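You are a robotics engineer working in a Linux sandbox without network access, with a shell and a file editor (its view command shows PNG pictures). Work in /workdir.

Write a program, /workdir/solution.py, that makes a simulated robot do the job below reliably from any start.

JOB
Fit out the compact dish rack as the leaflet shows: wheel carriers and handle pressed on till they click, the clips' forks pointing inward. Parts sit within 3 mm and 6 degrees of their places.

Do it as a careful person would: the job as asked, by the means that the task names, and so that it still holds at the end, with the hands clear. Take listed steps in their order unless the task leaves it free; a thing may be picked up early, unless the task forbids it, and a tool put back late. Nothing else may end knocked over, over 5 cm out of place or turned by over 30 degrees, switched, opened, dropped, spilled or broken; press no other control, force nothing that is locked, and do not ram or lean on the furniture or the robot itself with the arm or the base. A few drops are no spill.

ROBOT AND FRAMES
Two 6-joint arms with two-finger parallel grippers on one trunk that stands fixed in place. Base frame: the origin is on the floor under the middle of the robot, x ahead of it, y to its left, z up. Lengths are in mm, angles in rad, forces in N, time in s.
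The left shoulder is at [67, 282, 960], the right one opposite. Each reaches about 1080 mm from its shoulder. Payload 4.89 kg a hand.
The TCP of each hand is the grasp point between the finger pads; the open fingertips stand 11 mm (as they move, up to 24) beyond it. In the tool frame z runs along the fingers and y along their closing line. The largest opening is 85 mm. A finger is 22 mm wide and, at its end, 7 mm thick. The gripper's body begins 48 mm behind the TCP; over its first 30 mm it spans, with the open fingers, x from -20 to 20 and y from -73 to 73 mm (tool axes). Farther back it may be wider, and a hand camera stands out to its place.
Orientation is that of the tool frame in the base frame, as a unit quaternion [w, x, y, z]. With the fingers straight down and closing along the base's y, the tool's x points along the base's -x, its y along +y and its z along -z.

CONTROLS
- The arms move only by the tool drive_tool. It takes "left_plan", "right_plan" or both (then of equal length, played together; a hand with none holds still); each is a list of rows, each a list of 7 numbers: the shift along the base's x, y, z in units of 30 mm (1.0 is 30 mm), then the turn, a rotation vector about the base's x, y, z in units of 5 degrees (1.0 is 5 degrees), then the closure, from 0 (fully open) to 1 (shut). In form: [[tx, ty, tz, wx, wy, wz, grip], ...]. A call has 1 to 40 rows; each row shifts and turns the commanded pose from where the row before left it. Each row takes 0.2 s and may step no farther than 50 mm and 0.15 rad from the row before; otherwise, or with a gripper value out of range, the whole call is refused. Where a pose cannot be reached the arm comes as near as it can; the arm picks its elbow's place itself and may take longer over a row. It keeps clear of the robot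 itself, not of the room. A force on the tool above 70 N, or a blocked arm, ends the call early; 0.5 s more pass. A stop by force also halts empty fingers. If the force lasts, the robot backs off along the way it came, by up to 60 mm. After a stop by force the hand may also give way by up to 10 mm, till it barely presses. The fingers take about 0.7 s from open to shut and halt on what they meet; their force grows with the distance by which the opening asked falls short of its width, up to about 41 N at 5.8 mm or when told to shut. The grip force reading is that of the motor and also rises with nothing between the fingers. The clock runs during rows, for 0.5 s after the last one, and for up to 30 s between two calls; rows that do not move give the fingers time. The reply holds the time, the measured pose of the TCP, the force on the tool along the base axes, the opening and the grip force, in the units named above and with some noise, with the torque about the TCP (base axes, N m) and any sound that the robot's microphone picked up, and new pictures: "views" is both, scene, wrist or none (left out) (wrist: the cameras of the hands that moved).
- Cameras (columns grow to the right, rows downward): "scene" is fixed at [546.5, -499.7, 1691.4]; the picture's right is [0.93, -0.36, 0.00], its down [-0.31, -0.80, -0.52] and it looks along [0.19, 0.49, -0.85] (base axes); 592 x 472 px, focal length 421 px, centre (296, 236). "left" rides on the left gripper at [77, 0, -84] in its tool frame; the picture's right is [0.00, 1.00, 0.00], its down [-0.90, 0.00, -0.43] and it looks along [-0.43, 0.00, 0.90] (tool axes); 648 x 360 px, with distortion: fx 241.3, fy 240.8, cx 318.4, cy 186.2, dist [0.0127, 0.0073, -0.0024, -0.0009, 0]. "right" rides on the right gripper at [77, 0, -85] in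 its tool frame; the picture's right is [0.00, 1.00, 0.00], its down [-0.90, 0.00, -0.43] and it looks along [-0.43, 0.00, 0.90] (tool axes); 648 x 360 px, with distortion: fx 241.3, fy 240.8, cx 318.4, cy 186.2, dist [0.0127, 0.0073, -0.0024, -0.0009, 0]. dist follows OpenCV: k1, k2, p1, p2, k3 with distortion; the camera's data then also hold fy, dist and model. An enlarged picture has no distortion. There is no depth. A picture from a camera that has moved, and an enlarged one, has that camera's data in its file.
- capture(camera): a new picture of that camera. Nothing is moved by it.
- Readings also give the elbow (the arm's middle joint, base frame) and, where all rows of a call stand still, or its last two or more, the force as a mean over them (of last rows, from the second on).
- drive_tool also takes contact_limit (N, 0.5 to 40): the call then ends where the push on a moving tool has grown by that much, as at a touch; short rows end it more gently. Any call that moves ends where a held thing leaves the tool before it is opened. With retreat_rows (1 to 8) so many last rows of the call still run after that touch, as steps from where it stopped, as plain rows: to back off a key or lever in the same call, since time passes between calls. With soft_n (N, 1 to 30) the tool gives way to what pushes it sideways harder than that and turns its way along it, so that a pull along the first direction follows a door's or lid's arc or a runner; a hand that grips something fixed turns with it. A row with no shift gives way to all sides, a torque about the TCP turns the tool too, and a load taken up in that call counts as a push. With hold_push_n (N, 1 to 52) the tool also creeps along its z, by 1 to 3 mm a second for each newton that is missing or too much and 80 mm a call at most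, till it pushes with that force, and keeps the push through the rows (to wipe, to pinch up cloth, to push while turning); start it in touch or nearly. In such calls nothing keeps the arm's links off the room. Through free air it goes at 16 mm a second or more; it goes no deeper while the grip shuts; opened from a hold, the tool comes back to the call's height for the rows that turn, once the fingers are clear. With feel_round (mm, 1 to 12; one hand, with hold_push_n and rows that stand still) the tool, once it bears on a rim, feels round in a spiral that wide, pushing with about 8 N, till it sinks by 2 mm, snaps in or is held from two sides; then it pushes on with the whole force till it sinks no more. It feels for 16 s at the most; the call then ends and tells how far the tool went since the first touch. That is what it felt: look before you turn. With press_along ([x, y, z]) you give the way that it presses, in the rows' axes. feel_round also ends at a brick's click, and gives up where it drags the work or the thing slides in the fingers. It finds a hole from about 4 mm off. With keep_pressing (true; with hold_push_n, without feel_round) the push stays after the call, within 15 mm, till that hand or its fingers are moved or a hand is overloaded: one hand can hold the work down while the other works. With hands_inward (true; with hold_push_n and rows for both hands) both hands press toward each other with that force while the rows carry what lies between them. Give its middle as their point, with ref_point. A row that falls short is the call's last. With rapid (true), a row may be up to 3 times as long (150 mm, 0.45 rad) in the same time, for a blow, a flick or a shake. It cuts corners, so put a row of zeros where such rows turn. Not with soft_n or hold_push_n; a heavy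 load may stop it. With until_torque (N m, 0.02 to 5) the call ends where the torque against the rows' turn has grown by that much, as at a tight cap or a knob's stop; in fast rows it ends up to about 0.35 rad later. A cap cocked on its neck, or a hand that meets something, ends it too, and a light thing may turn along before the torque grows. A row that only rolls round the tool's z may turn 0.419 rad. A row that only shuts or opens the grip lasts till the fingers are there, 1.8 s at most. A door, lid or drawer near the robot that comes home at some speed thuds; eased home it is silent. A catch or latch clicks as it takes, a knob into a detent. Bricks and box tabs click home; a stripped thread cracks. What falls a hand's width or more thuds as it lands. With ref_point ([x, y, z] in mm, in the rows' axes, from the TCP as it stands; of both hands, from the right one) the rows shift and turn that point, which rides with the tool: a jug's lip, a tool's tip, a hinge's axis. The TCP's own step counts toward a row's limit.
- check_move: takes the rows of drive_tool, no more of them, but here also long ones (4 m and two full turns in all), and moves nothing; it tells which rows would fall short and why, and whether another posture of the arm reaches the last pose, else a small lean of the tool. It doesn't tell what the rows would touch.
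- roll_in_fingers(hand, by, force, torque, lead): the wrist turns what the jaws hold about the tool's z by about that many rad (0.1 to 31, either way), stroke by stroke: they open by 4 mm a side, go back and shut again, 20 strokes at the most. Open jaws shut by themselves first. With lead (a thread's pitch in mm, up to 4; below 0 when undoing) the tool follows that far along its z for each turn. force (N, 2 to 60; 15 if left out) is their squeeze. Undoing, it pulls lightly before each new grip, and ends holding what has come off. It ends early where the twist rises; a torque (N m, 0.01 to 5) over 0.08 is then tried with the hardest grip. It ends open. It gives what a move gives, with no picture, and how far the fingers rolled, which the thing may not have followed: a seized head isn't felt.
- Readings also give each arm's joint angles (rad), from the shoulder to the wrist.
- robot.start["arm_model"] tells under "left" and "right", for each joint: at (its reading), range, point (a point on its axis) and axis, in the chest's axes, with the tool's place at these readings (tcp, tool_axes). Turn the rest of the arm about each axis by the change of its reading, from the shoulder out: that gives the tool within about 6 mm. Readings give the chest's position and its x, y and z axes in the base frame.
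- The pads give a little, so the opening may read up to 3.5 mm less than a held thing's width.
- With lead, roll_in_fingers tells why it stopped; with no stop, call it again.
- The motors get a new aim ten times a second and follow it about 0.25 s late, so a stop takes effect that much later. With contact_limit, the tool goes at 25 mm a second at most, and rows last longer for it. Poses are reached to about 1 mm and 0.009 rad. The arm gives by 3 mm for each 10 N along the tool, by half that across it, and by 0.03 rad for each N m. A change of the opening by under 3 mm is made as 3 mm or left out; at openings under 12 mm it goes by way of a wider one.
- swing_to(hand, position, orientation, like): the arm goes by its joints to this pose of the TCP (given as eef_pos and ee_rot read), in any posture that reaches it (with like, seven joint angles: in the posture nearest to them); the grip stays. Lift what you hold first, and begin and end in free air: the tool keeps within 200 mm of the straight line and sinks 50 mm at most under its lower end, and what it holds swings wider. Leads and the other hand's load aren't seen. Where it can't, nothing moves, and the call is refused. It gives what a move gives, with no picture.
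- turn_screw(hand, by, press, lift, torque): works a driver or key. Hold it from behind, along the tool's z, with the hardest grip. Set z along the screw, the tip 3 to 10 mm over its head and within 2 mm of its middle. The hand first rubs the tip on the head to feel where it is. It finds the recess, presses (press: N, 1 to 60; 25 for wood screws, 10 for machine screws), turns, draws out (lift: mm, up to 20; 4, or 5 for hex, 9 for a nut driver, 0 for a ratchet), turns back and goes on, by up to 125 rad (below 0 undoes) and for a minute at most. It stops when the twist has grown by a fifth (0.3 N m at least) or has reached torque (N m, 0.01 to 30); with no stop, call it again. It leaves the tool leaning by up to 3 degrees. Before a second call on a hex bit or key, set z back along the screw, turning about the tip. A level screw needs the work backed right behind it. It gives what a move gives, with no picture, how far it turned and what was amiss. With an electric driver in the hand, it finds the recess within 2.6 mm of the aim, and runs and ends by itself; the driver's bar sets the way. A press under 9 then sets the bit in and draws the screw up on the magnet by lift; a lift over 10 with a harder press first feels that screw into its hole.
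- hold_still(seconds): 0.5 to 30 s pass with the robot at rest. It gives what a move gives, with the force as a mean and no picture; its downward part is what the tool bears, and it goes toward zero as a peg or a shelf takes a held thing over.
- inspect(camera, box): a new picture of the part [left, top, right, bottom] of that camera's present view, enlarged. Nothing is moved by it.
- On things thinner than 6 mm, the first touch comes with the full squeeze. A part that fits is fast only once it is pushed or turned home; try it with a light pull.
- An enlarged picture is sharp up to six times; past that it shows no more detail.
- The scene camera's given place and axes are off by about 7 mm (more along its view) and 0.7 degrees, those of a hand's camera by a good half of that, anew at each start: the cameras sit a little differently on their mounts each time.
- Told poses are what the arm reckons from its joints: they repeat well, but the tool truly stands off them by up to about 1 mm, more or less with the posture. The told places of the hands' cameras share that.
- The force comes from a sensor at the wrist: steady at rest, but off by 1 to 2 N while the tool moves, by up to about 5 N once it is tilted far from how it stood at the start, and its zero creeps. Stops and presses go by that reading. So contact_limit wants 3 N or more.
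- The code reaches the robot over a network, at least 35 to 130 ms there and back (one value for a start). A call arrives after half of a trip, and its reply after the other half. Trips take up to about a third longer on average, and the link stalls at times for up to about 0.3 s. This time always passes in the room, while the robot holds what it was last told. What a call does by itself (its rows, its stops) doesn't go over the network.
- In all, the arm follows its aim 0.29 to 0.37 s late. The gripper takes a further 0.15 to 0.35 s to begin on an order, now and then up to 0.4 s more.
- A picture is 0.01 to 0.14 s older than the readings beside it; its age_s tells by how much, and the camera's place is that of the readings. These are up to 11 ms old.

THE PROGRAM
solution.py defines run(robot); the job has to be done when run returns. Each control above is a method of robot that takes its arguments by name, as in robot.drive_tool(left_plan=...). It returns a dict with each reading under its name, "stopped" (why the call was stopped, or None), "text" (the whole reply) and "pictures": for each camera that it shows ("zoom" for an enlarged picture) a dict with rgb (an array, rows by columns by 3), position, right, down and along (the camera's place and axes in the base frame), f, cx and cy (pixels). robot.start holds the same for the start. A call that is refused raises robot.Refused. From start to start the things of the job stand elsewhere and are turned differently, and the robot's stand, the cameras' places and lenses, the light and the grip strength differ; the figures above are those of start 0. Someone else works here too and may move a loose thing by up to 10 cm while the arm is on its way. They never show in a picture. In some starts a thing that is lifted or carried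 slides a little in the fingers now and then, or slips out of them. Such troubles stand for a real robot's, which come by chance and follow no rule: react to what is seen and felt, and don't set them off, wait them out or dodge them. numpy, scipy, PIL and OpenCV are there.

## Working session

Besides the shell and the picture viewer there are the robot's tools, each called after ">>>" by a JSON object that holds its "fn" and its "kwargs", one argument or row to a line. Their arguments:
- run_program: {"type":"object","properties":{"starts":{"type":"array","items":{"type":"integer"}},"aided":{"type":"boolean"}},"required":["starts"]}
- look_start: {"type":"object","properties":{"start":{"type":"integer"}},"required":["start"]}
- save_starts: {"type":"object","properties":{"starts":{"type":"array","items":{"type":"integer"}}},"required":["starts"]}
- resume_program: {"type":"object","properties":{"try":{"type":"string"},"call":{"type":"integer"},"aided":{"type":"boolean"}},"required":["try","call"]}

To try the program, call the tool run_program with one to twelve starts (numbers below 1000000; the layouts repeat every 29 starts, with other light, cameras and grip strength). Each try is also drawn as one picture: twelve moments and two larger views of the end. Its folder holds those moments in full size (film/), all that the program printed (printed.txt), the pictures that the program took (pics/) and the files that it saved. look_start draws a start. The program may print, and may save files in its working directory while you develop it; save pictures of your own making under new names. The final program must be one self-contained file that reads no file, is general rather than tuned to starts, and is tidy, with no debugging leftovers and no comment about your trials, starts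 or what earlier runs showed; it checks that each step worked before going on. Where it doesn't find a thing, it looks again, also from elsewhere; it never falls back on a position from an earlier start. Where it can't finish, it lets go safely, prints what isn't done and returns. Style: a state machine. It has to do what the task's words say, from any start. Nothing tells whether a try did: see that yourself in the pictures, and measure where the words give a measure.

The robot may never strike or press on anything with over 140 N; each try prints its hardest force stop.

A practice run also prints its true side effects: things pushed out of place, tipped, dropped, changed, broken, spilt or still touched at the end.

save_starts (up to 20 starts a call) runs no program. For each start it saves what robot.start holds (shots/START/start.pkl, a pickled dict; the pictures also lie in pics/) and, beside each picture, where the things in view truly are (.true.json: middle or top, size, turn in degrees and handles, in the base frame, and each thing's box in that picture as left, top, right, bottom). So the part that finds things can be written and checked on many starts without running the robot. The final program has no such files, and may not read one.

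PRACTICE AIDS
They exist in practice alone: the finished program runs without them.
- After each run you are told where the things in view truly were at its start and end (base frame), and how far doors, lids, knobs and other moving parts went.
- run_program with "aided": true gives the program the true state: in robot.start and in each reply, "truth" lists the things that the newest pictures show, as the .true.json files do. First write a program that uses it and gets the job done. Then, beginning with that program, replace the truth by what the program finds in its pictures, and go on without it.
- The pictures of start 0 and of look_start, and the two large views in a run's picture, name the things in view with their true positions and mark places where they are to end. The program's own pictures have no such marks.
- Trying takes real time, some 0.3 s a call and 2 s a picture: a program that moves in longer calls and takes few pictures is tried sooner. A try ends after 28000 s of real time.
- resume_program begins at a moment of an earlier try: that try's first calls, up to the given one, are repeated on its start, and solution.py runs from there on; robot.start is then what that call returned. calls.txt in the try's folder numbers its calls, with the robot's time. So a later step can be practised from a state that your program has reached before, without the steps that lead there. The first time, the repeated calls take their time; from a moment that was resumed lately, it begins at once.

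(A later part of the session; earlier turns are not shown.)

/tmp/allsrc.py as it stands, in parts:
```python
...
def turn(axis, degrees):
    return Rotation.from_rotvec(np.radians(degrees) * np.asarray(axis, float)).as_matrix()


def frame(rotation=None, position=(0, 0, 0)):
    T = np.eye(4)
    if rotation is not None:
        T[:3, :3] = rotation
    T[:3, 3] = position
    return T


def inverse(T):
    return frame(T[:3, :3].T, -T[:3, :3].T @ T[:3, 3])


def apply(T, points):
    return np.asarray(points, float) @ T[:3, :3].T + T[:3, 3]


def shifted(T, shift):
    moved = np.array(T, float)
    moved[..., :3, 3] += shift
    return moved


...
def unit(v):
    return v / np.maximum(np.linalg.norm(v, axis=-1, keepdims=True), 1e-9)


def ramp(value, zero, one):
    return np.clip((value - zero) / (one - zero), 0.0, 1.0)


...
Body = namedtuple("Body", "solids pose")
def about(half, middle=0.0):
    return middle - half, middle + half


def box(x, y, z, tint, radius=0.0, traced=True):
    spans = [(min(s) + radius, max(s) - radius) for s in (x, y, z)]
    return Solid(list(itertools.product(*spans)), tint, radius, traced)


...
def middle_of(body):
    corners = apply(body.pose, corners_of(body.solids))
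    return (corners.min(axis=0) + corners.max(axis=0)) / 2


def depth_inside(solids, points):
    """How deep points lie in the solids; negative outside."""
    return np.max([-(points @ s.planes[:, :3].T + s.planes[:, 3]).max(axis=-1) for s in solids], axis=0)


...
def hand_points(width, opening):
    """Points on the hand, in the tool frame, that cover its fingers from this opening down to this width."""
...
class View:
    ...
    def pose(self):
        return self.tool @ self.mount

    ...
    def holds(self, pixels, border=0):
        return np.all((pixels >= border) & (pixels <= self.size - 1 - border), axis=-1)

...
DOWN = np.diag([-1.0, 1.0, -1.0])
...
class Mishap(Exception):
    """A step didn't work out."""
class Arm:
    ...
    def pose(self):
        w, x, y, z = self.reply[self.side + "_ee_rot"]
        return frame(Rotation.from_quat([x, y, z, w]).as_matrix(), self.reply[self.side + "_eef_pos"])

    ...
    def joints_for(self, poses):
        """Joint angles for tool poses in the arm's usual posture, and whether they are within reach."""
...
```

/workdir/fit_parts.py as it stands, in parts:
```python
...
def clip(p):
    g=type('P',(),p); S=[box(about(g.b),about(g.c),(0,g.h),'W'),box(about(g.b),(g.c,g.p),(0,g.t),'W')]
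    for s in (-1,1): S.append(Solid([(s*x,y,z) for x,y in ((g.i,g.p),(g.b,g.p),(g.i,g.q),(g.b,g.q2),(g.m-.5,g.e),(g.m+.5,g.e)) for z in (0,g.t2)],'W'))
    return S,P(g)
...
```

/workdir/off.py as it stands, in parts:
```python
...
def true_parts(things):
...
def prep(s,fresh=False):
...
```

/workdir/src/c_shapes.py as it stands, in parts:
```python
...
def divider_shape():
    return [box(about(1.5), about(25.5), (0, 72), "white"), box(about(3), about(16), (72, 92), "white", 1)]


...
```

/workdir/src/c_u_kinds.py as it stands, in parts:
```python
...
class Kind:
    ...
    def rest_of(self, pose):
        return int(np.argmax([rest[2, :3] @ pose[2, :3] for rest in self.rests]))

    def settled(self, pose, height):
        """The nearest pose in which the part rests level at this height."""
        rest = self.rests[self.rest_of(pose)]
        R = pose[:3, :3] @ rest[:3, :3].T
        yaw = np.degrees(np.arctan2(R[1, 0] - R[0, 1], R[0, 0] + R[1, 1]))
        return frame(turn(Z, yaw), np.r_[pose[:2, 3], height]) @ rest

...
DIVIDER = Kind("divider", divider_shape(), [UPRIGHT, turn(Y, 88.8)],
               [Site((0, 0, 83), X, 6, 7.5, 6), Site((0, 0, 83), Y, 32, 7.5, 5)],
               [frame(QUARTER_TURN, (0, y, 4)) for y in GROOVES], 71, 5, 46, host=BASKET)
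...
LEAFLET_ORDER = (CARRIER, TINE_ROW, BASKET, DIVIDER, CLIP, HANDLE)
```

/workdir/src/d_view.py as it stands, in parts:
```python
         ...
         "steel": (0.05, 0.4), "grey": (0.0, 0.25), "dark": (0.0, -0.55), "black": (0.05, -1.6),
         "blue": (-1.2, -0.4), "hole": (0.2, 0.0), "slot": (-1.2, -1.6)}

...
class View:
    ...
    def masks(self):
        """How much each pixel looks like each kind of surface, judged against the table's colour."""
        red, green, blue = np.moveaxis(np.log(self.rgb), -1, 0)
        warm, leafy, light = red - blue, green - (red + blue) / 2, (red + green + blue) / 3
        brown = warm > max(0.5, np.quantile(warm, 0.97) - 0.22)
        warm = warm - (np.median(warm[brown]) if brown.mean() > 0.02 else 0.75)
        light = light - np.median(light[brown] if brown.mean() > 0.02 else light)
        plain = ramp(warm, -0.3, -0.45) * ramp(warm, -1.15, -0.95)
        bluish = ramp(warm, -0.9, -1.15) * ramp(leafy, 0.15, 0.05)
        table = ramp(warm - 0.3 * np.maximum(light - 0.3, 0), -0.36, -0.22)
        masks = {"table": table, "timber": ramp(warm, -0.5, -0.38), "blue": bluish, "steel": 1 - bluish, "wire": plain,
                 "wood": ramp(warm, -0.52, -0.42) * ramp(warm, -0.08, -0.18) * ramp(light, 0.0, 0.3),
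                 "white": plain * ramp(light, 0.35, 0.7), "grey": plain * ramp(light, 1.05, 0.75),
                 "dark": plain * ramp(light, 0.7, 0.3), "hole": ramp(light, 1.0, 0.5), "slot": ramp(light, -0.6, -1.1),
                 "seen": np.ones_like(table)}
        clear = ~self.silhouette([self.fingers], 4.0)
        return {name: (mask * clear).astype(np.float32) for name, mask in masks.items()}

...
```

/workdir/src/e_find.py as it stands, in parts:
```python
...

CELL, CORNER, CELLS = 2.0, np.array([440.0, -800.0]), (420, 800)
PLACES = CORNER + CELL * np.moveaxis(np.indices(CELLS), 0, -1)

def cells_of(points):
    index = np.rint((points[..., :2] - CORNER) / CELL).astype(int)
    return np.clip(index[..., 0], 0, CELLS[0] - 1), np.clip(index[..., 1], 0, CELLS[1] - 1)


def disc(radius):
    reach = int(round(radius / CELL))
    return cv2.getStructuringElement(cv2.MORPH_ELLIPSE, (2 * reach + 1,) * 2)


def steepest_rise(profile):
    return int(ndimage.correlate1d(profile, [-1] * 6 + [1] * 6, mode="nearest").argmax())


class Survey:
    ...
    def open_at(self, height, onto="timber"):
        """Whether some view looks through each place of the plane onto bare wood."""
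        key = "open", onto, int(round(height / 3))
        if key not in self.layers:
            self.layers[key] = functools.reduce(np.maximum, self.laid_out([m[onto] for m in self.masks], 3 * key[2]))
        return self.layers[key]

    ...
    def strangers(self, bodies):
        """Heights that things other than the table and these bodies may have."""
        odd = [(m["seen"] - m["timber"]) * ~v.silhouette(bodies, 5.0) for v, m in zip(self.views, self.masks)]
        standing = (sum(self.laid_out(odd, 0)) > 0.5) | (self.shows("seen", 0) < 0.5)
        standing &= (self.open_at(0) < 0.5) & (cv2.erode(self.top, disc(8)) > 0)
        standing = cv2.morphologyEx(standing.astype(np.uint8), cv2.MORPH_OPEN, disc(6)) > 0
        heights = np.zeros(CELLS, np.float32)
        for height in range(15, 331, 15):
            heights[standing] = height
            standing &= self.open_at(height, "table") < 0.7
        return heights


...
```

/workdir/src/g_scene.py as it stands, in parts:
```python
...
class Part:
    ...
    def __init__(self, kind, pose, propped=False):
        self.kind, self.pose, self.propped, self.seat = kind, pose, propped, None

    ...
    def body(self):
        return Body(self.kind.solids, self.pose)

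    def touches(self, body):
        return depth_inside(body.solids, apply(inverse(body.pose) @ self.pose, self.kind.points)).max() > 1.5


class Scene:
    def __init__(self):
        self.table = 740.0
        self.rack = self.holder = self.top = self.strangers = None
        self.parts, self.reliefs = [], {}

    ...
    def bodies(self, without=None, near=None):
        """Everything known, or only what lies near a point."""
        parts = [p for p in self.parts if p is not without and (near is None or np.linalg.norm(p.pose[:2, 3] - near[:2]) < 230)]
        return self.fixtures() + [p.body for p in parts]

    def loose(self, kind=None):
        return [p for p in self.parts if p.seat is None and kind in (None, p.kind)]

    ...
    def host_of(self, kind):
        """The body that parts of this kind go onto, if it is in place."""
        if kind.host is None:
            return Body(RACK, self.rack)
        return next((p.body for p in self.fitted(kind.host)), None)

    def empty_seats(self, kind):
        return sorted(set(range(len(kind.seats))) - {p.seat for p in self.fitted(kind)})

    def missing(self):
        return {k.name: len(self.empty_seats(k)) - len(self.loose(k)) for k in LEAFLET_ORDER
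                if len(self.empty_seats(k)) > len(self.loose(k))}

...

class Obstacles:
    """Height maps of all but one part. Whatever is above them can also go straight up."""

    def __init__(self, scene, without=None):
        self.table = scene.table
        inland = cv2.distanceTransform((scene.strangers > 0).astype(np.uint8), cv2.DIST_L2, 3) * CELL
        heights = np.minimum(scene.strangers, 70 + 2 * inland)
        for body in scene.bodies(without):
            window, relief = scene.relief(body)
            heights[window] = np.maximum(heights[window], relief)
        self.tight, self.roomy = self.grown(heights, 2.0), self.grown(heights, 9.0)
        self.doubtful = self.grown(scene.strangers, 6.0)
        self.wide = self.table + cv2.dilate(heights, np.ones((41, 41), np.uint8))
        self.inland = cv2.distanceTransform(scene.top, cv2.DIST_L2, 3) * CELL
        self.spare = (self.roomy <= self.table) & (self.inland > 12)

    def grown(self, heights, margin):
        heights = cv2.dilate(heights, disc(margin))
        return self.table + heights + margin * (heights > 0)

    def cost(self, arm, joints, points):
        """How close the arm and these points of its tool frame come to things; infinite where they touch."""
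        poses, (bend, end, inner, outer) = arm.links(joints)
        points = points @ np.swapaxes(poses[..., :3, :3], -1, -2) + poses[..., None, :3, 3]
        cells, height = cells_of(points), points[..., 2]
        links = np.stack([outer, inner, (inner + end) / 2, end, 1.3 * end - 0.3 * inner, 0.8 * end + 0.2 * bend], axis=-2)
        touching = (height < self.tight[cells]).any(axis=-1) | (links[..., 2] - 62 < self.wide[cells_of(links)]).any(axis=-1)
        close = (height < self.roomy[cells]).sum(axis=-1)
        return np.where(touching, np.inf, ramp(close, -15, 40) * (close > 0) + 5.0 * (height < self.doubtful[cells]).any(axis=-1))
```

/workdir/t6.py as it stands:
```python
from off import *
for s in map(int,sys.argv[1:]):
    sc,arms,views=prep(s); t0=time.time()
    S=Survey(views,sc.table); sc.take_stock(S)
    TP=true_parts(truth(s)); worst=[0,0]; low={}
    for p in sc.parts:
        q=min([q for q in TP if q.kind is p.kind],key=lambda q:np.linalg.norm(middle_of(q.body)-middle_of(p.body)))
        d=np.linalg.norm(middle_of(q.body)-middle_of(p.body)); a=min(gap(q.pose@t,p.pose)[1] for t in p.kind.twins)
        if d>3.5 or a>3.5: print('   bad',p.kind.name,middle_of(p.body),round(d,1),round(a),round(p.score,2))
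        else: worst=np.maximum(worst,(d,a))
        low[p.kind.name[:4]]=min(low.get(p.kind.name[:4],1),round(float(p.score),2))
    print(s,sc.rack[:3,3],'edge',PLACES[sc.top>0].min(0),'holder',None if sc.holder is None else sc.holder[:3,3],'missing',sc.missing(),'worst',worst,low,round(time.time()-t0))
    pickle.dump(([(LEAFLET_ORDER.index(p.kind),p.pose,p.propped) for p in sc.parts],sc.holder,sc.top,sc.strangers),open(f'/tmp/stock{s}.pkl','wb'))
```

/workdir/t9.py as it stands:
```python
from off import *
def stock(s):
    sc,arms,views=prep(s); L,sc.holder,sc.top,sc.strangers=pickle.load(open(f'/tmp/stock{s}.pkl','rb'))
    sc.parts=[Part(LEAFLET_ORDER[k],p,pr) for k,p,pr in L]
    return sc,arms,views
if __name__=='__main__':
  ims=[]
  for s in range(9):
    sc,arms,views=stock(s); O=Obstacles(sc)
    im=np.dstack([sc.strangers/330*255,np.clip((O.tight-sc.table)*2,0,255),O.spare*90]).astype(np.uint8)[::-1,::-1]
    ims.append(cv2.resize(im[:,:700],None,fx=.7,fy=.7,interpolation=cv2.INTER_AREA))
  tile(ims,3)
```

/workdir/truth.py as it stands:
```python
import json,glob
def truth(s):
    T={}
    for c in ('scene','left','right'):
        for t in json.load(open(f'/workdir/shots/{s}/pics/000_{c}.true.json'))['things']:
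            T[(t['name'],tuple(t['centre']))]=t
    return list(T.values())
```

View /tmp/s.png

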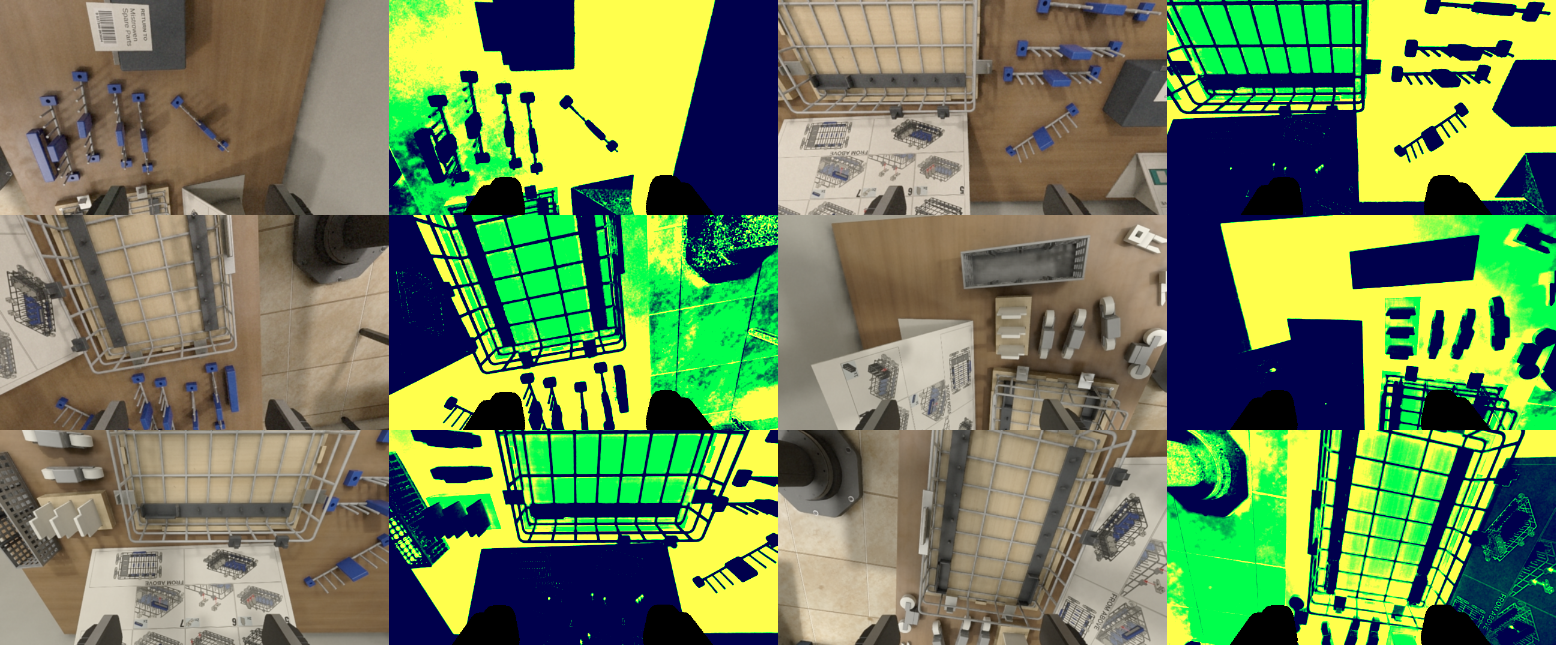

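```bash
cd /workdir && export OMP_NUM_THREADS=1 && cat > t8.py <<'E'
from off import *
for s in range(10):
  sc,arms,views=prep(s); W=[];L=[];W2=[];L2=[]
  for v in views:
    red, green, blue = np.moveaxis(np.log(v.rgb), -1, 0)
    warm, light = red - blue, (red + green + blue) / 3
    brown = warm > max(0.5, np.quantile(warm, 0.97) - 0.22)
    W.append(np.median(warm[brown])); L.append(np.median(light[brown]))
    w=cv2.GaussianBlur(warm,(0,0),2); brown=w>np.quantile(w,.95)-.08
    W2.append(np.median(warm[brown])); L2.append(np.median(light[brown]))
  print(s,np.array(W),np.array(L)); print(' ',np.array(W2),np.array(L2))
E
python3 t8.py
```

```text
0 [0.76 0.8  0.79 0.75 0.79 0.69 0.75 0.74 0.66 0.75] [4.28 4.08 4.29 4.28 4.23 4.11 4.03 4.18 4.29 4.08]
  [0.78 0.83 0.81 0.78 0.81 0.74 0.77 0.76 0.71 0.76] [4.26 4.07 4.26 4.23 4.24 4.05 4.03 4.15 4.18 4.09]
1 [0.77 0.83 0.81 0.73 0.79 0.7  0.76 0.76 0.69 0.64] [4.27 4.08 4.12 4.41 4.03 4.16 4.09 4.18 4.21 4.1 ]
  [0.8  0.85 0.84 0.77 0.83 0.73 0.8  0.78 0.71 0.63] [4.24 4.07 4.11 4.38 4.01 4.1  4.05 4.18 4.19 4.14]
2 [0.84 0.86 0.86 0.81 0.85 0.76 0.81 0.81 0.74 0.81] [4.06 3.98 4.11 4.2  4.17 4.25 4.29 4.29 4.41 4.27]
  [0.87 0.91 0.88 0.84 0.87 0.81 0.83 0.82 0.79 0.82] [4.03 3.96 4.08 4.17 4.18 4.22 4.31 4.23 4.33 4.25]
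3 [0.83 0.81 0.85 0.78 0.84 0.66 0.73 0.73 0.65 0.71] [4.03 4.08 4.09 4.3  4.2  4.25 4.07 4.09 4.3  4.1 ]
  [0.85 0.85 0.86 0.84 0.86 0.7  0.75 0.74 0.71 0.73] [4.02 4.08 4.08 4.13 4.2  4.21 4.05 4.08 4.23 4.06]
4 [0.74 0.77 0.78 0.73 0.78 0.76 0.8  0.8  0.75 0.79] [4.39 4.23 4.31 4.46 4.3  4.18 4.26 4.22 4.22 4.24]
  [0.77 0.8  0.79 0.76 0.8  0.79 0.82 0.81 0.79 0.82] [4.37 4.23 4.31 4.42 4.29 4.16 4.28 4.18 4.15 4.19]
5 [0.63 0.65 0.67 0.6  0.67 0.6  0.66 0.65 0.59 0.65] [4.27 4.06 4.13 4.29 4.21 4.1  4.01 4.07 4.12 4.05]
  [0.66 0.69 0.69 0.65 0.69 0.65 0.68 0.67 0.64 0.67] [4.23 4.03 4.12 4.19 4.22 4.   4.02 4.06 4.02 4.05]
6 [0.64 0.67 0.66 0.61 0.66 0.62 0.71 0.69 0.61 0.7 ] [4.19 4.14 4.26 4.27 4.3  4.28 4.17 4.28 4.35 4.18]
  [0.66 0.7  0.68 0.64 0.68 0.69 0.72 0.71 0.67 0.71] [4.17 4.13 4.23 4.25 4.31 4.21 4.19 4.25 4.25 4.19]
7 [0.77 0.81 0.79 0.74 0.76 0.76 0.84 0.84 0.76 0.84] [4.12 4.09 4.07 4.29 4.28 4.19 4.04 4.01 4.07 3.92]
  [0.79 0.83 0.83 0.77 0.78 0.81 0.86 0.86 0.83 0.86] [4.12 4.07 4.   4.26 4.3  4.12 4.03 3.97 3.96 3.93]
8 [0.88 0.88 0.91 0.88 0.91 0.87 0.92 0.92 0.88 0.9 ] [4.1  4.03 4.07 4.23 4.12 4.29 4.31 4.08 4.11 4.17]
  [0.91 0.93 0.93 0.91 0.92 0.92 0.93 0.94 0.92 0.93] [4.06 3.99 4.07 4.2  4.13 4.25 4.3  4.08 4.01 4.18]
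9 [0.83 0.84 0.87 0.81 0.85 0.76 0.81 0.82 0.76 0.79] [4.22 4.14 4.07 4.36 4.13 4.31 4.27 4.24 4.36 4.31]
  [0.87 0.88 0.89 0.84 0.86 0.81 0.83 0.84 0.82 0.82] [4.17 4.09 4.07 4.31 4.13 4.25 4.24 4.2  4.28 4.31]
```

```bash
cd /workdir && export OMP_NUM_THREADS=1 && python3 - <<'E'
p='src/e_find.py'; s=open(p).read()
old=s[s.index("        standing &= (self.open_at(0) < 0.5)"):s.index("        return heights")]
new='''        standing &= (self.open_at(0, "table") < 0.7) & (cv2.erode(self.top, disc(8)) > 0)
        standing = cv2.morphologyEx(standing.astype(np.uint8), cv2.MORPH_OPEN, disc(6))
        heights = np.zeros(CELLS, np.float32)
        for height in range(15, 331, 15):
            heights[cv2.morphologyEx(standing, cv2.MORPH_CLOSE, disc(10)) > 0] = height
            standing &= self.open_at(height, "table") < 0.7
'''
s=s.replace(old,new); open(p,'w').write(s)
p='src/g_scene.py'; s=open(p).read()
s=s.replace("self.kind.points)).max() > 1.5","self.kind.points)).__gt__(-1).sum() > 10")
s=s.replace('''        return depth_inside(body.solids, apply(inverse(body.pose) @ self.pose, self.kind.points)).__gt__(-1).sum() > 10''','''        return np.sum(depth_inside(body.solids, apply(inverse(body.pose) @ self.pose, self.kind.points)) > -1) > 10''')
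open(p,'w').write(s)
p='src/c_shapes.py'; s=open(p).read()
s=s.replace('box(about(1.5), about(25.5), (0, 72), "white")','box(about(1.5), about(25.5), (0, 72), "pale")')
open(p,'w').write(s)
p='src/d_view.py'; s=open(p).read()
s=s.replace('"hole": (0.2, 0.0),','"pale": (0.1, 0.85), "hole": (0.2, 0.0),')
s=s.replace('''"hole": ramp(light, 1.0, 0.5),''','''"pale": ramp(warm, -0.2, -0.35) * ramp(light, -0.2, 0.1), "hole": ramp(light, 1.0, 0.5),''')
open(p,'w').write(s)
E
(python3 t6.py 0 1 2 3 4 > /tmp/a.txt 2>&1 &  python3 t6.py 5 6 7 8 9 > /tmp/b.txt 2>&1; wait); cat /tmp/a.txt /tmp/b.txt; python3 t9.py
```

```text
   bad basket [ 919.44 -363.59  780.73] 4.1 0 0.71
0 [774.06  44.74 741.71] edge [ 586. -428.] holder [ 884.35 -230.4   741.84] missing {} worst [3.01 1.53] {'tine': 0.65, 'divi': 0.7, 'bask': 0.71, 'clip': 0.67, 'whee': 0.6, 'hand': 0.65} 22
1 [825.14  -5.11 740.52] edge [ 636. -478.] holder [ 920.61 -277.9   741.16] missing {} worst [2.32 1.69] {'divi': 0.76, 'tine': 0.74, 'whee': 0.65, 'clip': 0.63, 'hand': 0.61, 'bask': 0.56} 24
   bad basket [ 925.85 -372.62  780.47] 3.7 0 0.6
2 [775.1   43.82 741.19] edge [ 586. -430.] holder [ 870.54 -227.94  741.68] missing {} worst [2.63 1.52] {'tine': 0.64, 'divi': 0.71, 'whee': 0.57, 'clip': 0.6, 'bask': 0.6, 'hand': 0.43} 22
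3 [775.11 144.43 740.48] edge [ 586. -330.] holder [ 885.58 -130.07  740.84] missing {} worst [2.47 1.55] {'divi': 0.79, 'tine': 0.69, 'whee': 0.62, 'bask': 0.69, 'clip': 0.5, 'hand': 0.62} 22
   bad wheel carrier [ 680.37 -424.52  750.74] 1.0 4 0.41
4 [775.07  44.28 740.73] edge [ 586. -428.] holder [ 881.5  -243.99  741.13] missing {} worst [2.68 1.72] {'divi': 0.77, 'tine': 0.62, 'whee': 0.41, 'clip': 0.58, 'bask': 0.63, 'hand': 0.58} 24
   bad basket [ 878.09 -324.6   780.25] 4.0 0 0.68
5 [773.82  95.04 740.81] edge [ 586. -378.] holder [ 929.92 -177.69  741.02] missing {} worst [2.49 1.63] {'divi': 0.75, 'tine': 0.62, 'whee': 0.66, 'bask': 0.68, 'clip': 0.63, 'hand': 0.5} 21
6 [775.24  45.09 740.45] edge [ 586. -428.] holder [ 874.92 -231.82  741.25] missing {} worst [2.44 1.81] {'tine': 0.7, 'divi': 0.72, 'clip': 0.62, 'whee': 0.64, 'bask': 0.6, 'hand': 0.55} 22
7 [775.48  -4.54 740.87] edge [ 586. -476.] holder [ 872.97 -272.34  741.32] missing {} worst [3.12 1.75] {'divi': 0.73, 'tine': 0.61, 'clip': 0.64, 'whee': 0.52, 'bask': 0.64, 'hand': 0.5} 23
8 [773.89 -55.16 740.19] edge [ 586. -528.] holder [ 923.59 -331.44  740.9 ] missing {'wheel carrier': 1, 'basket': 1} worst [1.96 1.36] {'divi': 0.75, 'tine': 0.68, 'whee': 0.73, 'clip': 0.6, 'hand': 0.48} 21
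9 [774.19 -56.53 741.38] edge [ 586. -528.] holder [ 954.43 -348.18  741.89] missing {'basket': 1} worst [2.77 1.49] {'clip': 0.72, 'divi': 0.68, 'tine': 0.63, 'whee': 0.59, 'hand': 0.68} 23
```

View /tmp/s.png

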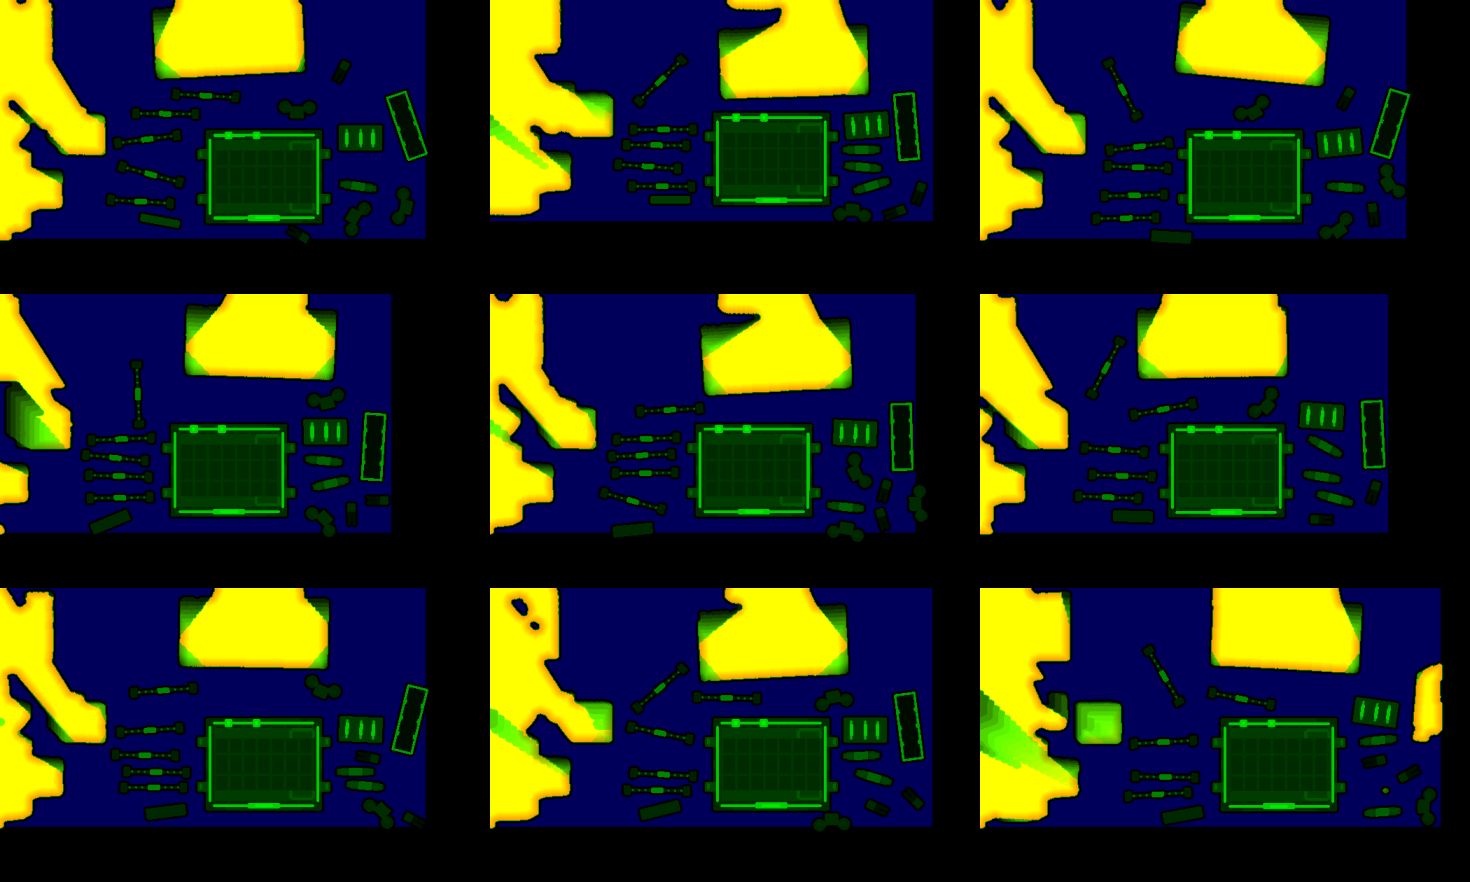

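```bash
cd /workdir && export OMP_NUM_THREADS=1
python3 - <<'E'
p='/workdir/src/g_scene.py'; s=open(p).read()
old=s[s.index("class Obstacles:"):]
new='''class Obstacles:
    """Height maps of all but one part. Whatever is above them can also go straight up."""

    def __init__(self, scene, without=None):
        self.table = scene.table
        heights = np.minimum(scene.strangers, 70 + 2 * depth_within(scene.strangers > 0))
        for body in scene.bodies(without):
            window, relief = scene.relief(body)
            heights[window] = np.maximum(heights[window], relief)
        self.tight, self.roomy, self.ample = (self.grown(heights, margin) for margin in (2.0, 9.0, 20.0))
        self.doubtful = self.grown(scene.strangers, 6.0)
        self.wide = self.table + cv2.dilate(heights, np.ones((41, 41), np.uint8))
        self.room = np.minimum(depth_within(heights == 0), depth_within(scene.top > 0))

    def grown(self, heights, margin):
        heights = cv2.dilate(heights, disc(margin))
        return self.table + heights + margin * (heights > 0)

    def placed(self, arm, joints, points):
        """Cells and heights of points in the tool frame, and whether the links behind the hand are clear."""
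        poses, (bend, end, inner, outer) = arm.links(joints)
        poses = poses.astype(np.float32)
        points = points.astype(np.float32) @ np.swapaxes(poses[:, :3, :3], 1, 2) + poses[:, None, :3, 3]
        links = np.stack([outer, inner, (inner + end) / 2, end, 1.3 * end - 0.3 * inner, 0.8 * end + 0.2 * bend], axis=1)
        return cells_of(points), points[..., 2], (links[..., 2] - 62 > self.wide[cells_of(links)]).all(axis=1)

    def cost(self, arm, joints, points):
        """How close the arm and these points come to things; infinite where they touch."""
        cells, height, clear = self.placed(arm, joints, points)
        close = (height < self.roomy[cells]).sum(axis=1)
        cost = 1.5 * ramp(close, -10, 40) * (close > 0) + 3.0 * (height < self.doubtful[cells]).any(axis=1)
        return np.where(clear & (height > self.tight[cells]).all(axis=1), cost, np.inf)

    def passable(self, arm, joints, points):
        """Whether there is room enough to move through these postures at speed."""
        cells, height, clear = self.placed(arm, joints, points)
        return clear.all() and (height > np.maximum(self.ample[cells], self.table + 20)).all()
'''
s=s.replace(old,new)
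s=s.replace("self.rack = self.holder = self.top = self.strangers = None","self.rack = self.holder = None\n        self.top, self.strangers = np.ones(CELLS, np.uint8), np.zeros(CELLS, np.float32)")
open(p,'w').write(s)
p='/workdir/src/e_find.py'; s=open(p).read()
s=s.replace('''def steepest_rise''','''def depth_within(mask):
    return cv2.distanceTransform(mask.astype(np.uint8), cv2.DIST_L2, 3).clip(0, 500) * CELL


def steepest_rise''')
s=s.replace('''    index = np.rint((points[..., :2] - CORNER) / CELL).astype(int)
    return np.clip(index[..., 0], 0, CELLS[0] - 1), np.clip(index[..., 1], 0, CELLS[1] - 1)
''','''    return tuple(np.clip((points[..., k] - CORNER[k]) / CELL + 0.5, 0, CELLS[k] - 1).astype(np.intp) for k in (0, 1))
''')
s=s.replace("np.array([440.0, -800.0])","(440.0, -800.0)").replace("PLACES = CORNER + CELL * np.moveaxis(np.indices(CELLS), 0, -1)","PLACES = CELL * np.moveaxis(np.indices(CELLS), 0, -1) + CORNER")
open(p,'w').write(s)
E
cat > src/h_plan.py <<'E'


# ---------------------------------------------------------------- planning

HOVER, GAP, REGRASP_COST = 60.0, 14.0, 3.0

# One pick and place. goal is the part's pose after it; seat is None if that is on the table.
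Move = namedtuple("Move", "cost part arm grasp goal seat")


def tilt_of(tools):
    return np.degrees(np.arccos(np.clip(-tools[..., 2, 2], -1, 1)))


class Planner:
    """Finds the next move for one kind of part. A hold is one arm with one grasp."""

    def __init__(self, scene, arms, kind):
        self.scene, self.kind = scene, kind
        self.holds = [(arm, grasp) for arm in arms for grasp in kind.grasps]

    def costs(self, obstacles, poses, rests, rise=HOVER):
        """For each pose of the part and each hold, the cost of having the hand there."""
        costs = np.full((len(poses), len(self.holds)), np.inf)
        for column, (arm, grasp) in enumerate(self.holds):
            tools = poses @ grasp.tool
            joints, within = arm.joints_for(tools)
            above, also = arm.joints_for(shifted(tools, rise * Z))
            rows = np.flatnonzero(np.take(grasp.fits, rests) & within & also)
            strain = ramp(np.minimum(joints[rows, 2], above[rows, 2]), 0.55, 0.15) + ramp(np.abs(joints[rows, 5]), 2.8, 3.0)
            costs[rows, column] = (grasp.cost / 2 + (tilt_of(tools[rows]) / 40) ** 2 + 2 * strain
                                   + obstacles.cost(arm, joints[rows], hand_points(grasp.width, grasp.opening)))
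        return costs

    def at_seats(self, obstacles):
        """The empty seats, the poses that the part may have on them, and their costs."""
        host = self.scene.host_of(self.kind).pose
        seats, poses = zip(*[(seat, host @ self.kind.seats[seat] @ twin)
                             for seat in self.scene.empty_seats(self.kind) for twin in self.kind.twins])
        lean = np.array([tilt_of(poses[0] @ grasp.tool) for _, grasp in self.holds])
        costs = self.costs(obstacles, np.array(poses), [0] * len(poses), self.kind.engage + GAP)
        return seats, poses, costs + np.where(lean < self.kind.lean, 2 * (lean / self.kind.lean) ** 2, np.inf)

    def on_table(self, obstacles):
        """Poses in which the part could be set down, in the roomiest place of each patch of the table, and their costs."""
        side = 25
        room = obstacles.room[:CELLS[0] // side * side] * (PLACES[:CELLS[0] // side * side, :, 0] < self.scene.rack[0, 3] + 230)
        patches = np.arange(len(room))[:, None] // side * CELLS[1] + np.arange(CELLS[1]) // side
        places = [PLACES[cell] for cell in ndimage.maximum_position(room, patches, np.unique(patches[room > 20]))]
        poses, rests, cramped = [], [], []
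        for index, rest in self.kind.steady_rests():
            centred = shifted(rest, middle_of(Body(self.kind.solids, rest)) * (-1, -1, 0))
            turned = np.array([frame(turn(Z, yaw), self.scene.table * Z) @ centred for yaw in range(0, 360, 15)])
            for place in places:
                placed = shifted(turned, np.r_[place, 0])
                least = obstacles.room[cells_of(self.kind.points @ np.swapaxes(placed[:, :3, :3], 1, 2) + placed[:, None, :3, 3])].min(axis=1)
                poses += list(placed[least > 11])
                rests += [index] * np.sum(least > 11)
                cramped += list(ramp(least[least > 11], 35, 10))
        poses = np.reshape(poses, (-1, 4, 4))
        return poses, self.costs(obstacles, poses, np.array(rests, int)) + 0.5 * np.reshape(cramped, (-1, 1))

    def by_table(self, obstacles, to_seat):
        """For each hold: what is left to pay if the part is set down and taken anew, and where to set it down."""
        poses, costs = self.on_table(obstacles)
        if not len(poses):
            return np.full(len(self.holds), np.inf), [None] * len(self.holds)
        left = to_seat
        for _ in range(4):
            onward = costs + REGRASP_COST + (costs + left).min(axis=1, keepdims=True)
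            left = np.minimum(to_seat, onward.min(axis=0))
        return onward.min(axis=0), poses[onward.argmin(axis=0)]

    def best_move(self, parts):
        """The first move of the cheapest way to get one of these parts onto a seat, or None."""
        moves, picks = [], []
        for part in parts:
            obstacles = Obstacles(self.scene, part)
            picks.append(self.costs(obstacles, part.pose[None], [self.kind.rest_of(part.pose)])[0] + part.trouble)
            seats, poses, costs = self.at_seats(obstacles)
            row, column = np.unravel_index((costs + picks[-1]).argmin(), costs.shape)
            moves.append(Move(costs[row, column] + picks[-1][column], part, *self.holds[column], poses[row], seats[row]))
        if min(move.cost for move in moves) > REGRASP_COST + 2.5:
            obstacles = Obstacles(self.scene, parts[0] if len(parts) == 1 else None)
            left, goals = self.by_table(obstacles, self.at_seats(obstacles)[2].min(axis=0))
            for part, pick in zip(parts, picks):
                column = (pick + left).argmin()
                moves.append(Move(pick[column] + left[column], part, *self.holds[column], goals[column], None))
        best = min(moves, key=lambda move: move.cost)
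        return best if np.isfinite(best.cost) else None


def climb(arm, pose, points, level):
    """Poses that lead up till all the points are above the level, drawing back where the arm is too short."""
    poses, rise = [pose], level - apply(pose, points)[:, 2].min()
    for step in np.diff(np.linspace(0, rise, int(np.ceil(max(rise, 0) / 25)) + 1)):
        back = unit((arm.base - poses[-1][:3, 3]) * (1, 1, 0))
        tries = np.array([shifted(poses[-1], step * Z + distance * back) for distance in range(0, 120, 4)])
        joints, within = arm.joints_for(tries)
        poses.append(tries[np.argmax(within & (joints[:, 2] > 0.2))])
    return poses


def route(arm, obstacles, goal, points):
    """Poses that lead up, across and down to the goal, with a short halt at each corner."""
    for level in obstacles.table + np.array([45, 85, 125, 160, 200, 250, 300, 360]):
        up, down = (climb(arm, pose, points, level) for pose in (arm.pose, goal))
        start, end = arm.joints_for([up[-1], down[-1]])[0]
        across = np.linspace(start, end, int(np.abs((end - start) / (0.04, 0.06, 0.07, 0.1, 0.1, 0.12)).max()) + 2)
        slanting = [pose for leg in (up, down) for pose in leg if np.any(pose[:2, 3] != leg[0][:2, 3])]
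        if obstacles.passable(arm, across, points) and not (
                slanting and np.isinf(obstacles.cost(arm, arm.joints_for(slanting)[0], points)).any()):
            return up[1:] + list(arm.links(across)[0]) + down[::-1]
    raise Mishap("the %s arm finds no free way" % arm.side)
E
python3 - <<'E'
p='/workdir/src/c_u_kinds.py'; s=open(p).read()
s=s.replace('''    def settled(''','''    def steady_rests(self):
        """The rest poses, by number, that have a wide enough foot."""
        placed = [apply(rest, self.corners) for rest in self.rests]
        return [(index, self.rests[index]) for index, p in enumerate(placed) if np.ptp(p[p[:, 2] < 0.8, :2], axis=0).min() > 10]

    def settled(''')
open(p,'w').write(s)
p='/workdir/src/g_scene.py'; s=open(p).read()
s=s.replace("self.kind, self.pose, self.propped, self.seat = kind, pose, propped, None","self.kind, self.pose, self.propped, self.seat, self.trouble = kind, pose, propped, None, 0.0")
open(p,'w').write(s)
E
cat > t10.py <<'E'
from t9 import *
def desc(P,k): return '%s(%d,%d)'%('r%d'%k.rest_of(P),P[0,3],P[1,3])
def sim(s,verbose=True):
    sc,arms,views=stock(s)
    if sc.missing():
        sc.parts=[p for p in sc.parts if p.kind is DIVIDER]+[p for p in true_parts(truth(s)) if p.kind is not DIVIDER]
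        sc.strangers[PLACES[...,1]<-380]=0
    t0=time.time(); n=0; worst=0
    for kind in LEAFLET_ORDER:
        pl=Planner(sc,list(arms.values()),kind); line=[]
        for it in range(20):
            if not sc.empty_seats(kind): break
            m=pl.best_move(sc.loose(kind))
            if m is None: line.append('STUCK '+str([desc(p.pose,kind) for p in sc.loose(kind)])+str(sc.empty_seats(kind))); break
            a,b=m.part.pose@m.grasp.tool,m.goal@m.grasp.tool
            line.append('%s %s>%s w%d %d/%d c%.1f'%(m.arm.side[0],desc(m.part.pose,kind),desc(m.goal,kind) if m.seat is None else 'S%d'%m.seat,m.grasp.width,round(tilt_of(a)),round(tilt_of(b)),m.cost))
            O=Obstacles(sc,m.part); pts=np.concatenate([hand_points(m.grasp.width,m.grasp.opening),apply(inverse(m.grasp.tool),kind.points)])
            T=shifted(a,HOVER*Z); q=Rotation.from_matrix(T[:3,:3]).as_quat()
            m.arm.reply={m.arm.side+'_ee_rot':np.roll(q,1),m.arm.side+'_eef_pos':T[:3,3]}
            try: R=route(m.arm,O,shifted(b,(HOVER if m.seat is None else kind.engage+GAP)*Z),pts); line[-1]+=' z%d'%max(r[2,3] for r in R)
            except Mishap: line[-1]+=' NOWAY'
            m.part.pose,m.part.seat=m.goal,m.seat; n+=1
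        if verbose: print('  ',kind.name[:5],' | '.join(line))
        if sc.empty_seats(kind):
            for p,k in zip(sc.loose(kind),sc.empty_seats(kind)): p.pose,p.seat=sc.host_of(kind).pose@kind.seats[k],k
    print(s,'rack',sc.rack[:2,3].round(),'moves',n,'time',round(time.time()-t0))
if __name__=='__main__':
    t0=time.time(); print([(k.name,len(k.grasps),[i for i,_ in k.steady_rests()]) for k in LEAFLET_ORDER],time.time()-t0)
    for s in map(int,sys.argv[1:]): sim(s)
E
timeout 550 python3 t10.py 0 1
```

```text
[('wheel carrier', 90, [0, 1, 2, 3]), ('tine row', 58, [0, 1, 2]), ('basket', 68, [0, 1, 2]), ('divider', 48, [1, 2]), ('clip', 56, [0, 1, 2, 3]), ('handle', 126, [0, 1, 2, 3, 4, 5])] 6.726412296295166
   wheel r r0(746,-224)>S0 w36 0/0 c0.7 z923 | r r1(693,-330)>r0(770,-272) w36 60/30 c7.3 z922 | r r0(770,-272)>S1 w36 0/0 c0.7 z925 | l r1(644,-237)>r1(676,531) w30 0/0 c11.7 z905 | l r1(676,531)>r0(638,-222) w36 60/30 c8.3 z997 | l r0(638,-222)>S2 w36 0/0 c1.7 z930 | r r1(988,-50)>r1(707,-312) w36 15/15 c13.9 z920 | r r1(707,-312)>r0(638,-232) w36 60/30 c8.3 z882 | l r0(638,-232)>S3 w36 0/0 c1.7 z960
   tine  l r0(780,367)>S0 w12 0/0 c0.3 z968 | l r0(703,397)>S1 w12 0/0 c0.3 z972 | l r0(881,378)>S2 w12 0/0 c0.3 z966 | l r0(953,326)>S3 w12 0/0 c1.1 z972 | l r0(1005,210)>S4 w32 15/15 c2.7 z981
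   baske r r0(919,-363)>S0 w3 0/0 c0.3 z942
   divid r r0(883,-230)>S0 w6 1/0 c0.4 z967 | r r0(884,-190)>S1 w6 1/0 c0.4 z1003 | r r0(883,-268)>S2 w6 1/0 c0.4 z1004
   clip l r0(599,-70)>S1 w20 15/15 c4.2 z940 | STUCK ['r0(1091,-185)'][0]
   handl l r0(647,341)>S0 w18 0/0 c1.8 z934
0 rack [774.  45.] moves 20 time 30
   wheel r r0(748,-291)>S0 w36 0/0 c0.7 z922 | r r0(801,-266)>S1 w36 0/0 c0.7 z924 | r r0(851,-262)>r0(666,-112) w36 0/0 c6.0 z925 | l r0(666,-112)>S2 w36 0/0 c1.7 z957 | r r1(648,-235)>r1(761,-282) w30 0/0 c11.7 z852 | l r1(761,-282)>r0(688,432) w36 60/30 c8.3 z962 | l r0(688,432)>S3 w36 0/0 c1.7 z934
   tine  l r0(864,323)>S1 w12 0/0 c0.3 z967 | l r0(746,307)>S2 w12 0/0 c0.3 z935 | l r0(908,303)>S3 w12 0/0 c0.3 z965 | l r0(803,347)>S0 w12 0/0 c0.8 z973 | l r0(1048,312)>r0(738,398) w12 30/30 c6.1 z927 | l r0(738,398)>S4 w32 0/0 c1.1 z944
   baske r r0(916,-391)>S0 w3 0/0 c0.6 z940
   divid r r0(920,-278)>S1 w6 1/0 c0.4 z967 | r r0(922,-316)>S2 w6 2/0 c0.4 z1006 | r r0(917,-237)>S0 w6 1/0 c0.8 z965
   clip l r0(678,-375)>S0 w20 30/30 c5.1 z928 | r r0(744,-433)>r0(709,-267) w20 0/0 c6.3 z827 | l r0(709,-267)>S1 w20 15/15 c2.8 z928
   handl l r0(707,283)>S0 w18 0/0 c1.8 z933
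1 rack [825.  -5.] moves 21 time 19
```

```bash
cd /workdir && export OMP_NUM_THREADS=1 && cat > t8.py <<'E'
from t9 import *
sc,arms,views=stock(0); a=arms['right']
for t in (0,15,30,45,60):
    row=[]
    for off in (-60,-45,-30,-15,0,15,30,45,60):
        R=turn(Z,off)@turn(Y,-t)@DOWN
        d=np.arange(850,1100); P=np.array([frame(R,(a.base[0]+x,a.base[1],765)) for x in d]); j,ok=a.joints_for(P)
        row.append(d[j[:,2]>.16].max())
    print(t,row)
for s in range(20):
    out=[]
    for p in true_parts(truth(s)):
        c=middle_of(p.body); d=min(np.linalg.norm((c-b.base)[:2]) for b in arms.values())
        if d>965: out.append('%s%d %d(%d,%d)'%(p.kind.name[:4],p.kind.rest_of(p.pose),d,c[0],c[1]))
    print(s,out)
E
python3 t8.py; timeout 550 python3 t10.py 2 3 4 5 6 7 8 9 > /tmp/a.txt; grep -E "STUCK|NOWAY|rack" /tmp/a.txt | cut -c1-900
```

```text
0 [np.int64(922), np.int64(922), np.int64(922), np.int64(922), np.int64(922), np.int64(922), np.int64(922), np.int64(922), np.int64(922)]
15 [np.int64(952), np.int64(965), np.int64(974), np.int64(981), np.int64(983), np.int64(981), np.int64(975), np.int64(966), np.int64(953)]
30 [np.int64(974), np.int64(997), np.int64(1015), np.int64(1026), np.int64(1031), np.int64(1028), np.int64(1018), np.int64(1001), np.int64(977)]
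45 [np.int64(984), np.int64(1014), np.int64(1038), np.int64(1054), np.int64(1061), np.int64(1058), np.int64(1045), np.int64(1024), np.int64(994)]
60 [np.int64(978), np.int64(1010), np.int64(1039), np.int64(1060), np.int64(1069), np.int64(1064), np.int64(1049), np.int64(1027), np.int64(1000)]
0 ['tine0 968(1006,211)', 'clip0 1043(1074,-176)', 'whee3 978(966,-50)']
1 ['tine0 993(1048,313)']
2 ['whee3 992(969,22)']
3 []
4 []
5 ['tine0 1009(1069,439)', 'whee3 997(969,-10)']
6 ['whee3 980(995,-125)']
7 []
8 ['tine0 976(964,51)', 'tine0 979(1029,274)']
9 ['tine0 1001(1057,323)']
10 ['tine0 980(1039,366)']
11 ['tine0 990(1040,276)']
12 []
13 ['whee3 991(1036,-249)']
14 []
15 ['tine0 1019(1018,72)', 'clip0 979(1015,-204)']
16 ['tine0 967(1027,403)', 'whee3 992(988,-69)']
17 ['clip0 981(952,10)', 'whee3 981(1000,-136)']
18 ['whee3 983(972,-52)']
19 ['tine0 995(1054,370)', 'whee3 1011(1038,-162)']
   wheel r r0(743,-244)>S1 w36 0/0 c1.7 z925 | l r1(646,-208)>r0(680,548) w36 60/30 c8.3 z956 | l r0(680,548)>S0 w36 0/0 c1.7 z933 | r r1(770,-393)>r0(648,-200) w36 45/45 c8.8 z921 | l r0(648,-200)>S2 w36 0/0 c2.1 z929 | STUCK ['r1(984,29)'][3]
2 rack [775.  44.] moves 18 time 47
   wheel l r0(737,-146)>S0 w36 0/0 c0.7 z924 | r r0(802,-125)>S1 w36 0/0 c0.7 z923 | r r1(615,-105)>r0(738,-152) w36 30/60 c8.9 z917 | l r0(738,-152)>S2 w36 0/0 c1.8 z935 | STUCK ['r1(998,-128)'][3]
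3 rack [775. 144.] moves 18 time 44
4 rack [775.  44.] moves 21 time 47
   wheel l r0(694,-215)>S2 w36 0/0 c1.4 z936 | r r0(757,-177)>S0 w36 0/0 c1.7 z922 | r r0(843,-187)>S1 w36 0/0 c1.7 z922 | STUCK ['r1(979,1)'][3]
5 rack [774.  95.] moves 17 time 41
6 rack [775.  45.] moves 20 time 46
   wheel r r0(799,-261)>S2 w36 0/0 c0.7 z927 | r r0(737,-298)>S0 w36 0/0 c1.7 z922 | STUCK ['r1(937,-188)', 'r1(586,-178)'][1, 3]
7 rack [775.  -5.] moves 15 time 38
8 rack [774. -55.] moves 19 time 42
   wheel r r0(642,-318)>S2 w36 0/0 c0.7 z936 | r r3(761,-307)>r0(674,440) w36 30/60 c7.6 z960 | l r0(674,440)>S3 w36 0/0 c0.7 z932 | r r3(727,-460)>r3(699,-320) w30 30/30 c12.9 z894 | r r3(699,-320)>r0(788,-316) w36 60/30 c8.3 z882 | r r0(788,-316)>S0 w36 0/0 c1.7 z923 | STUCK ['r3(959,-177)'][1]
9 rack [774. -57.] moves 18 time 25
```

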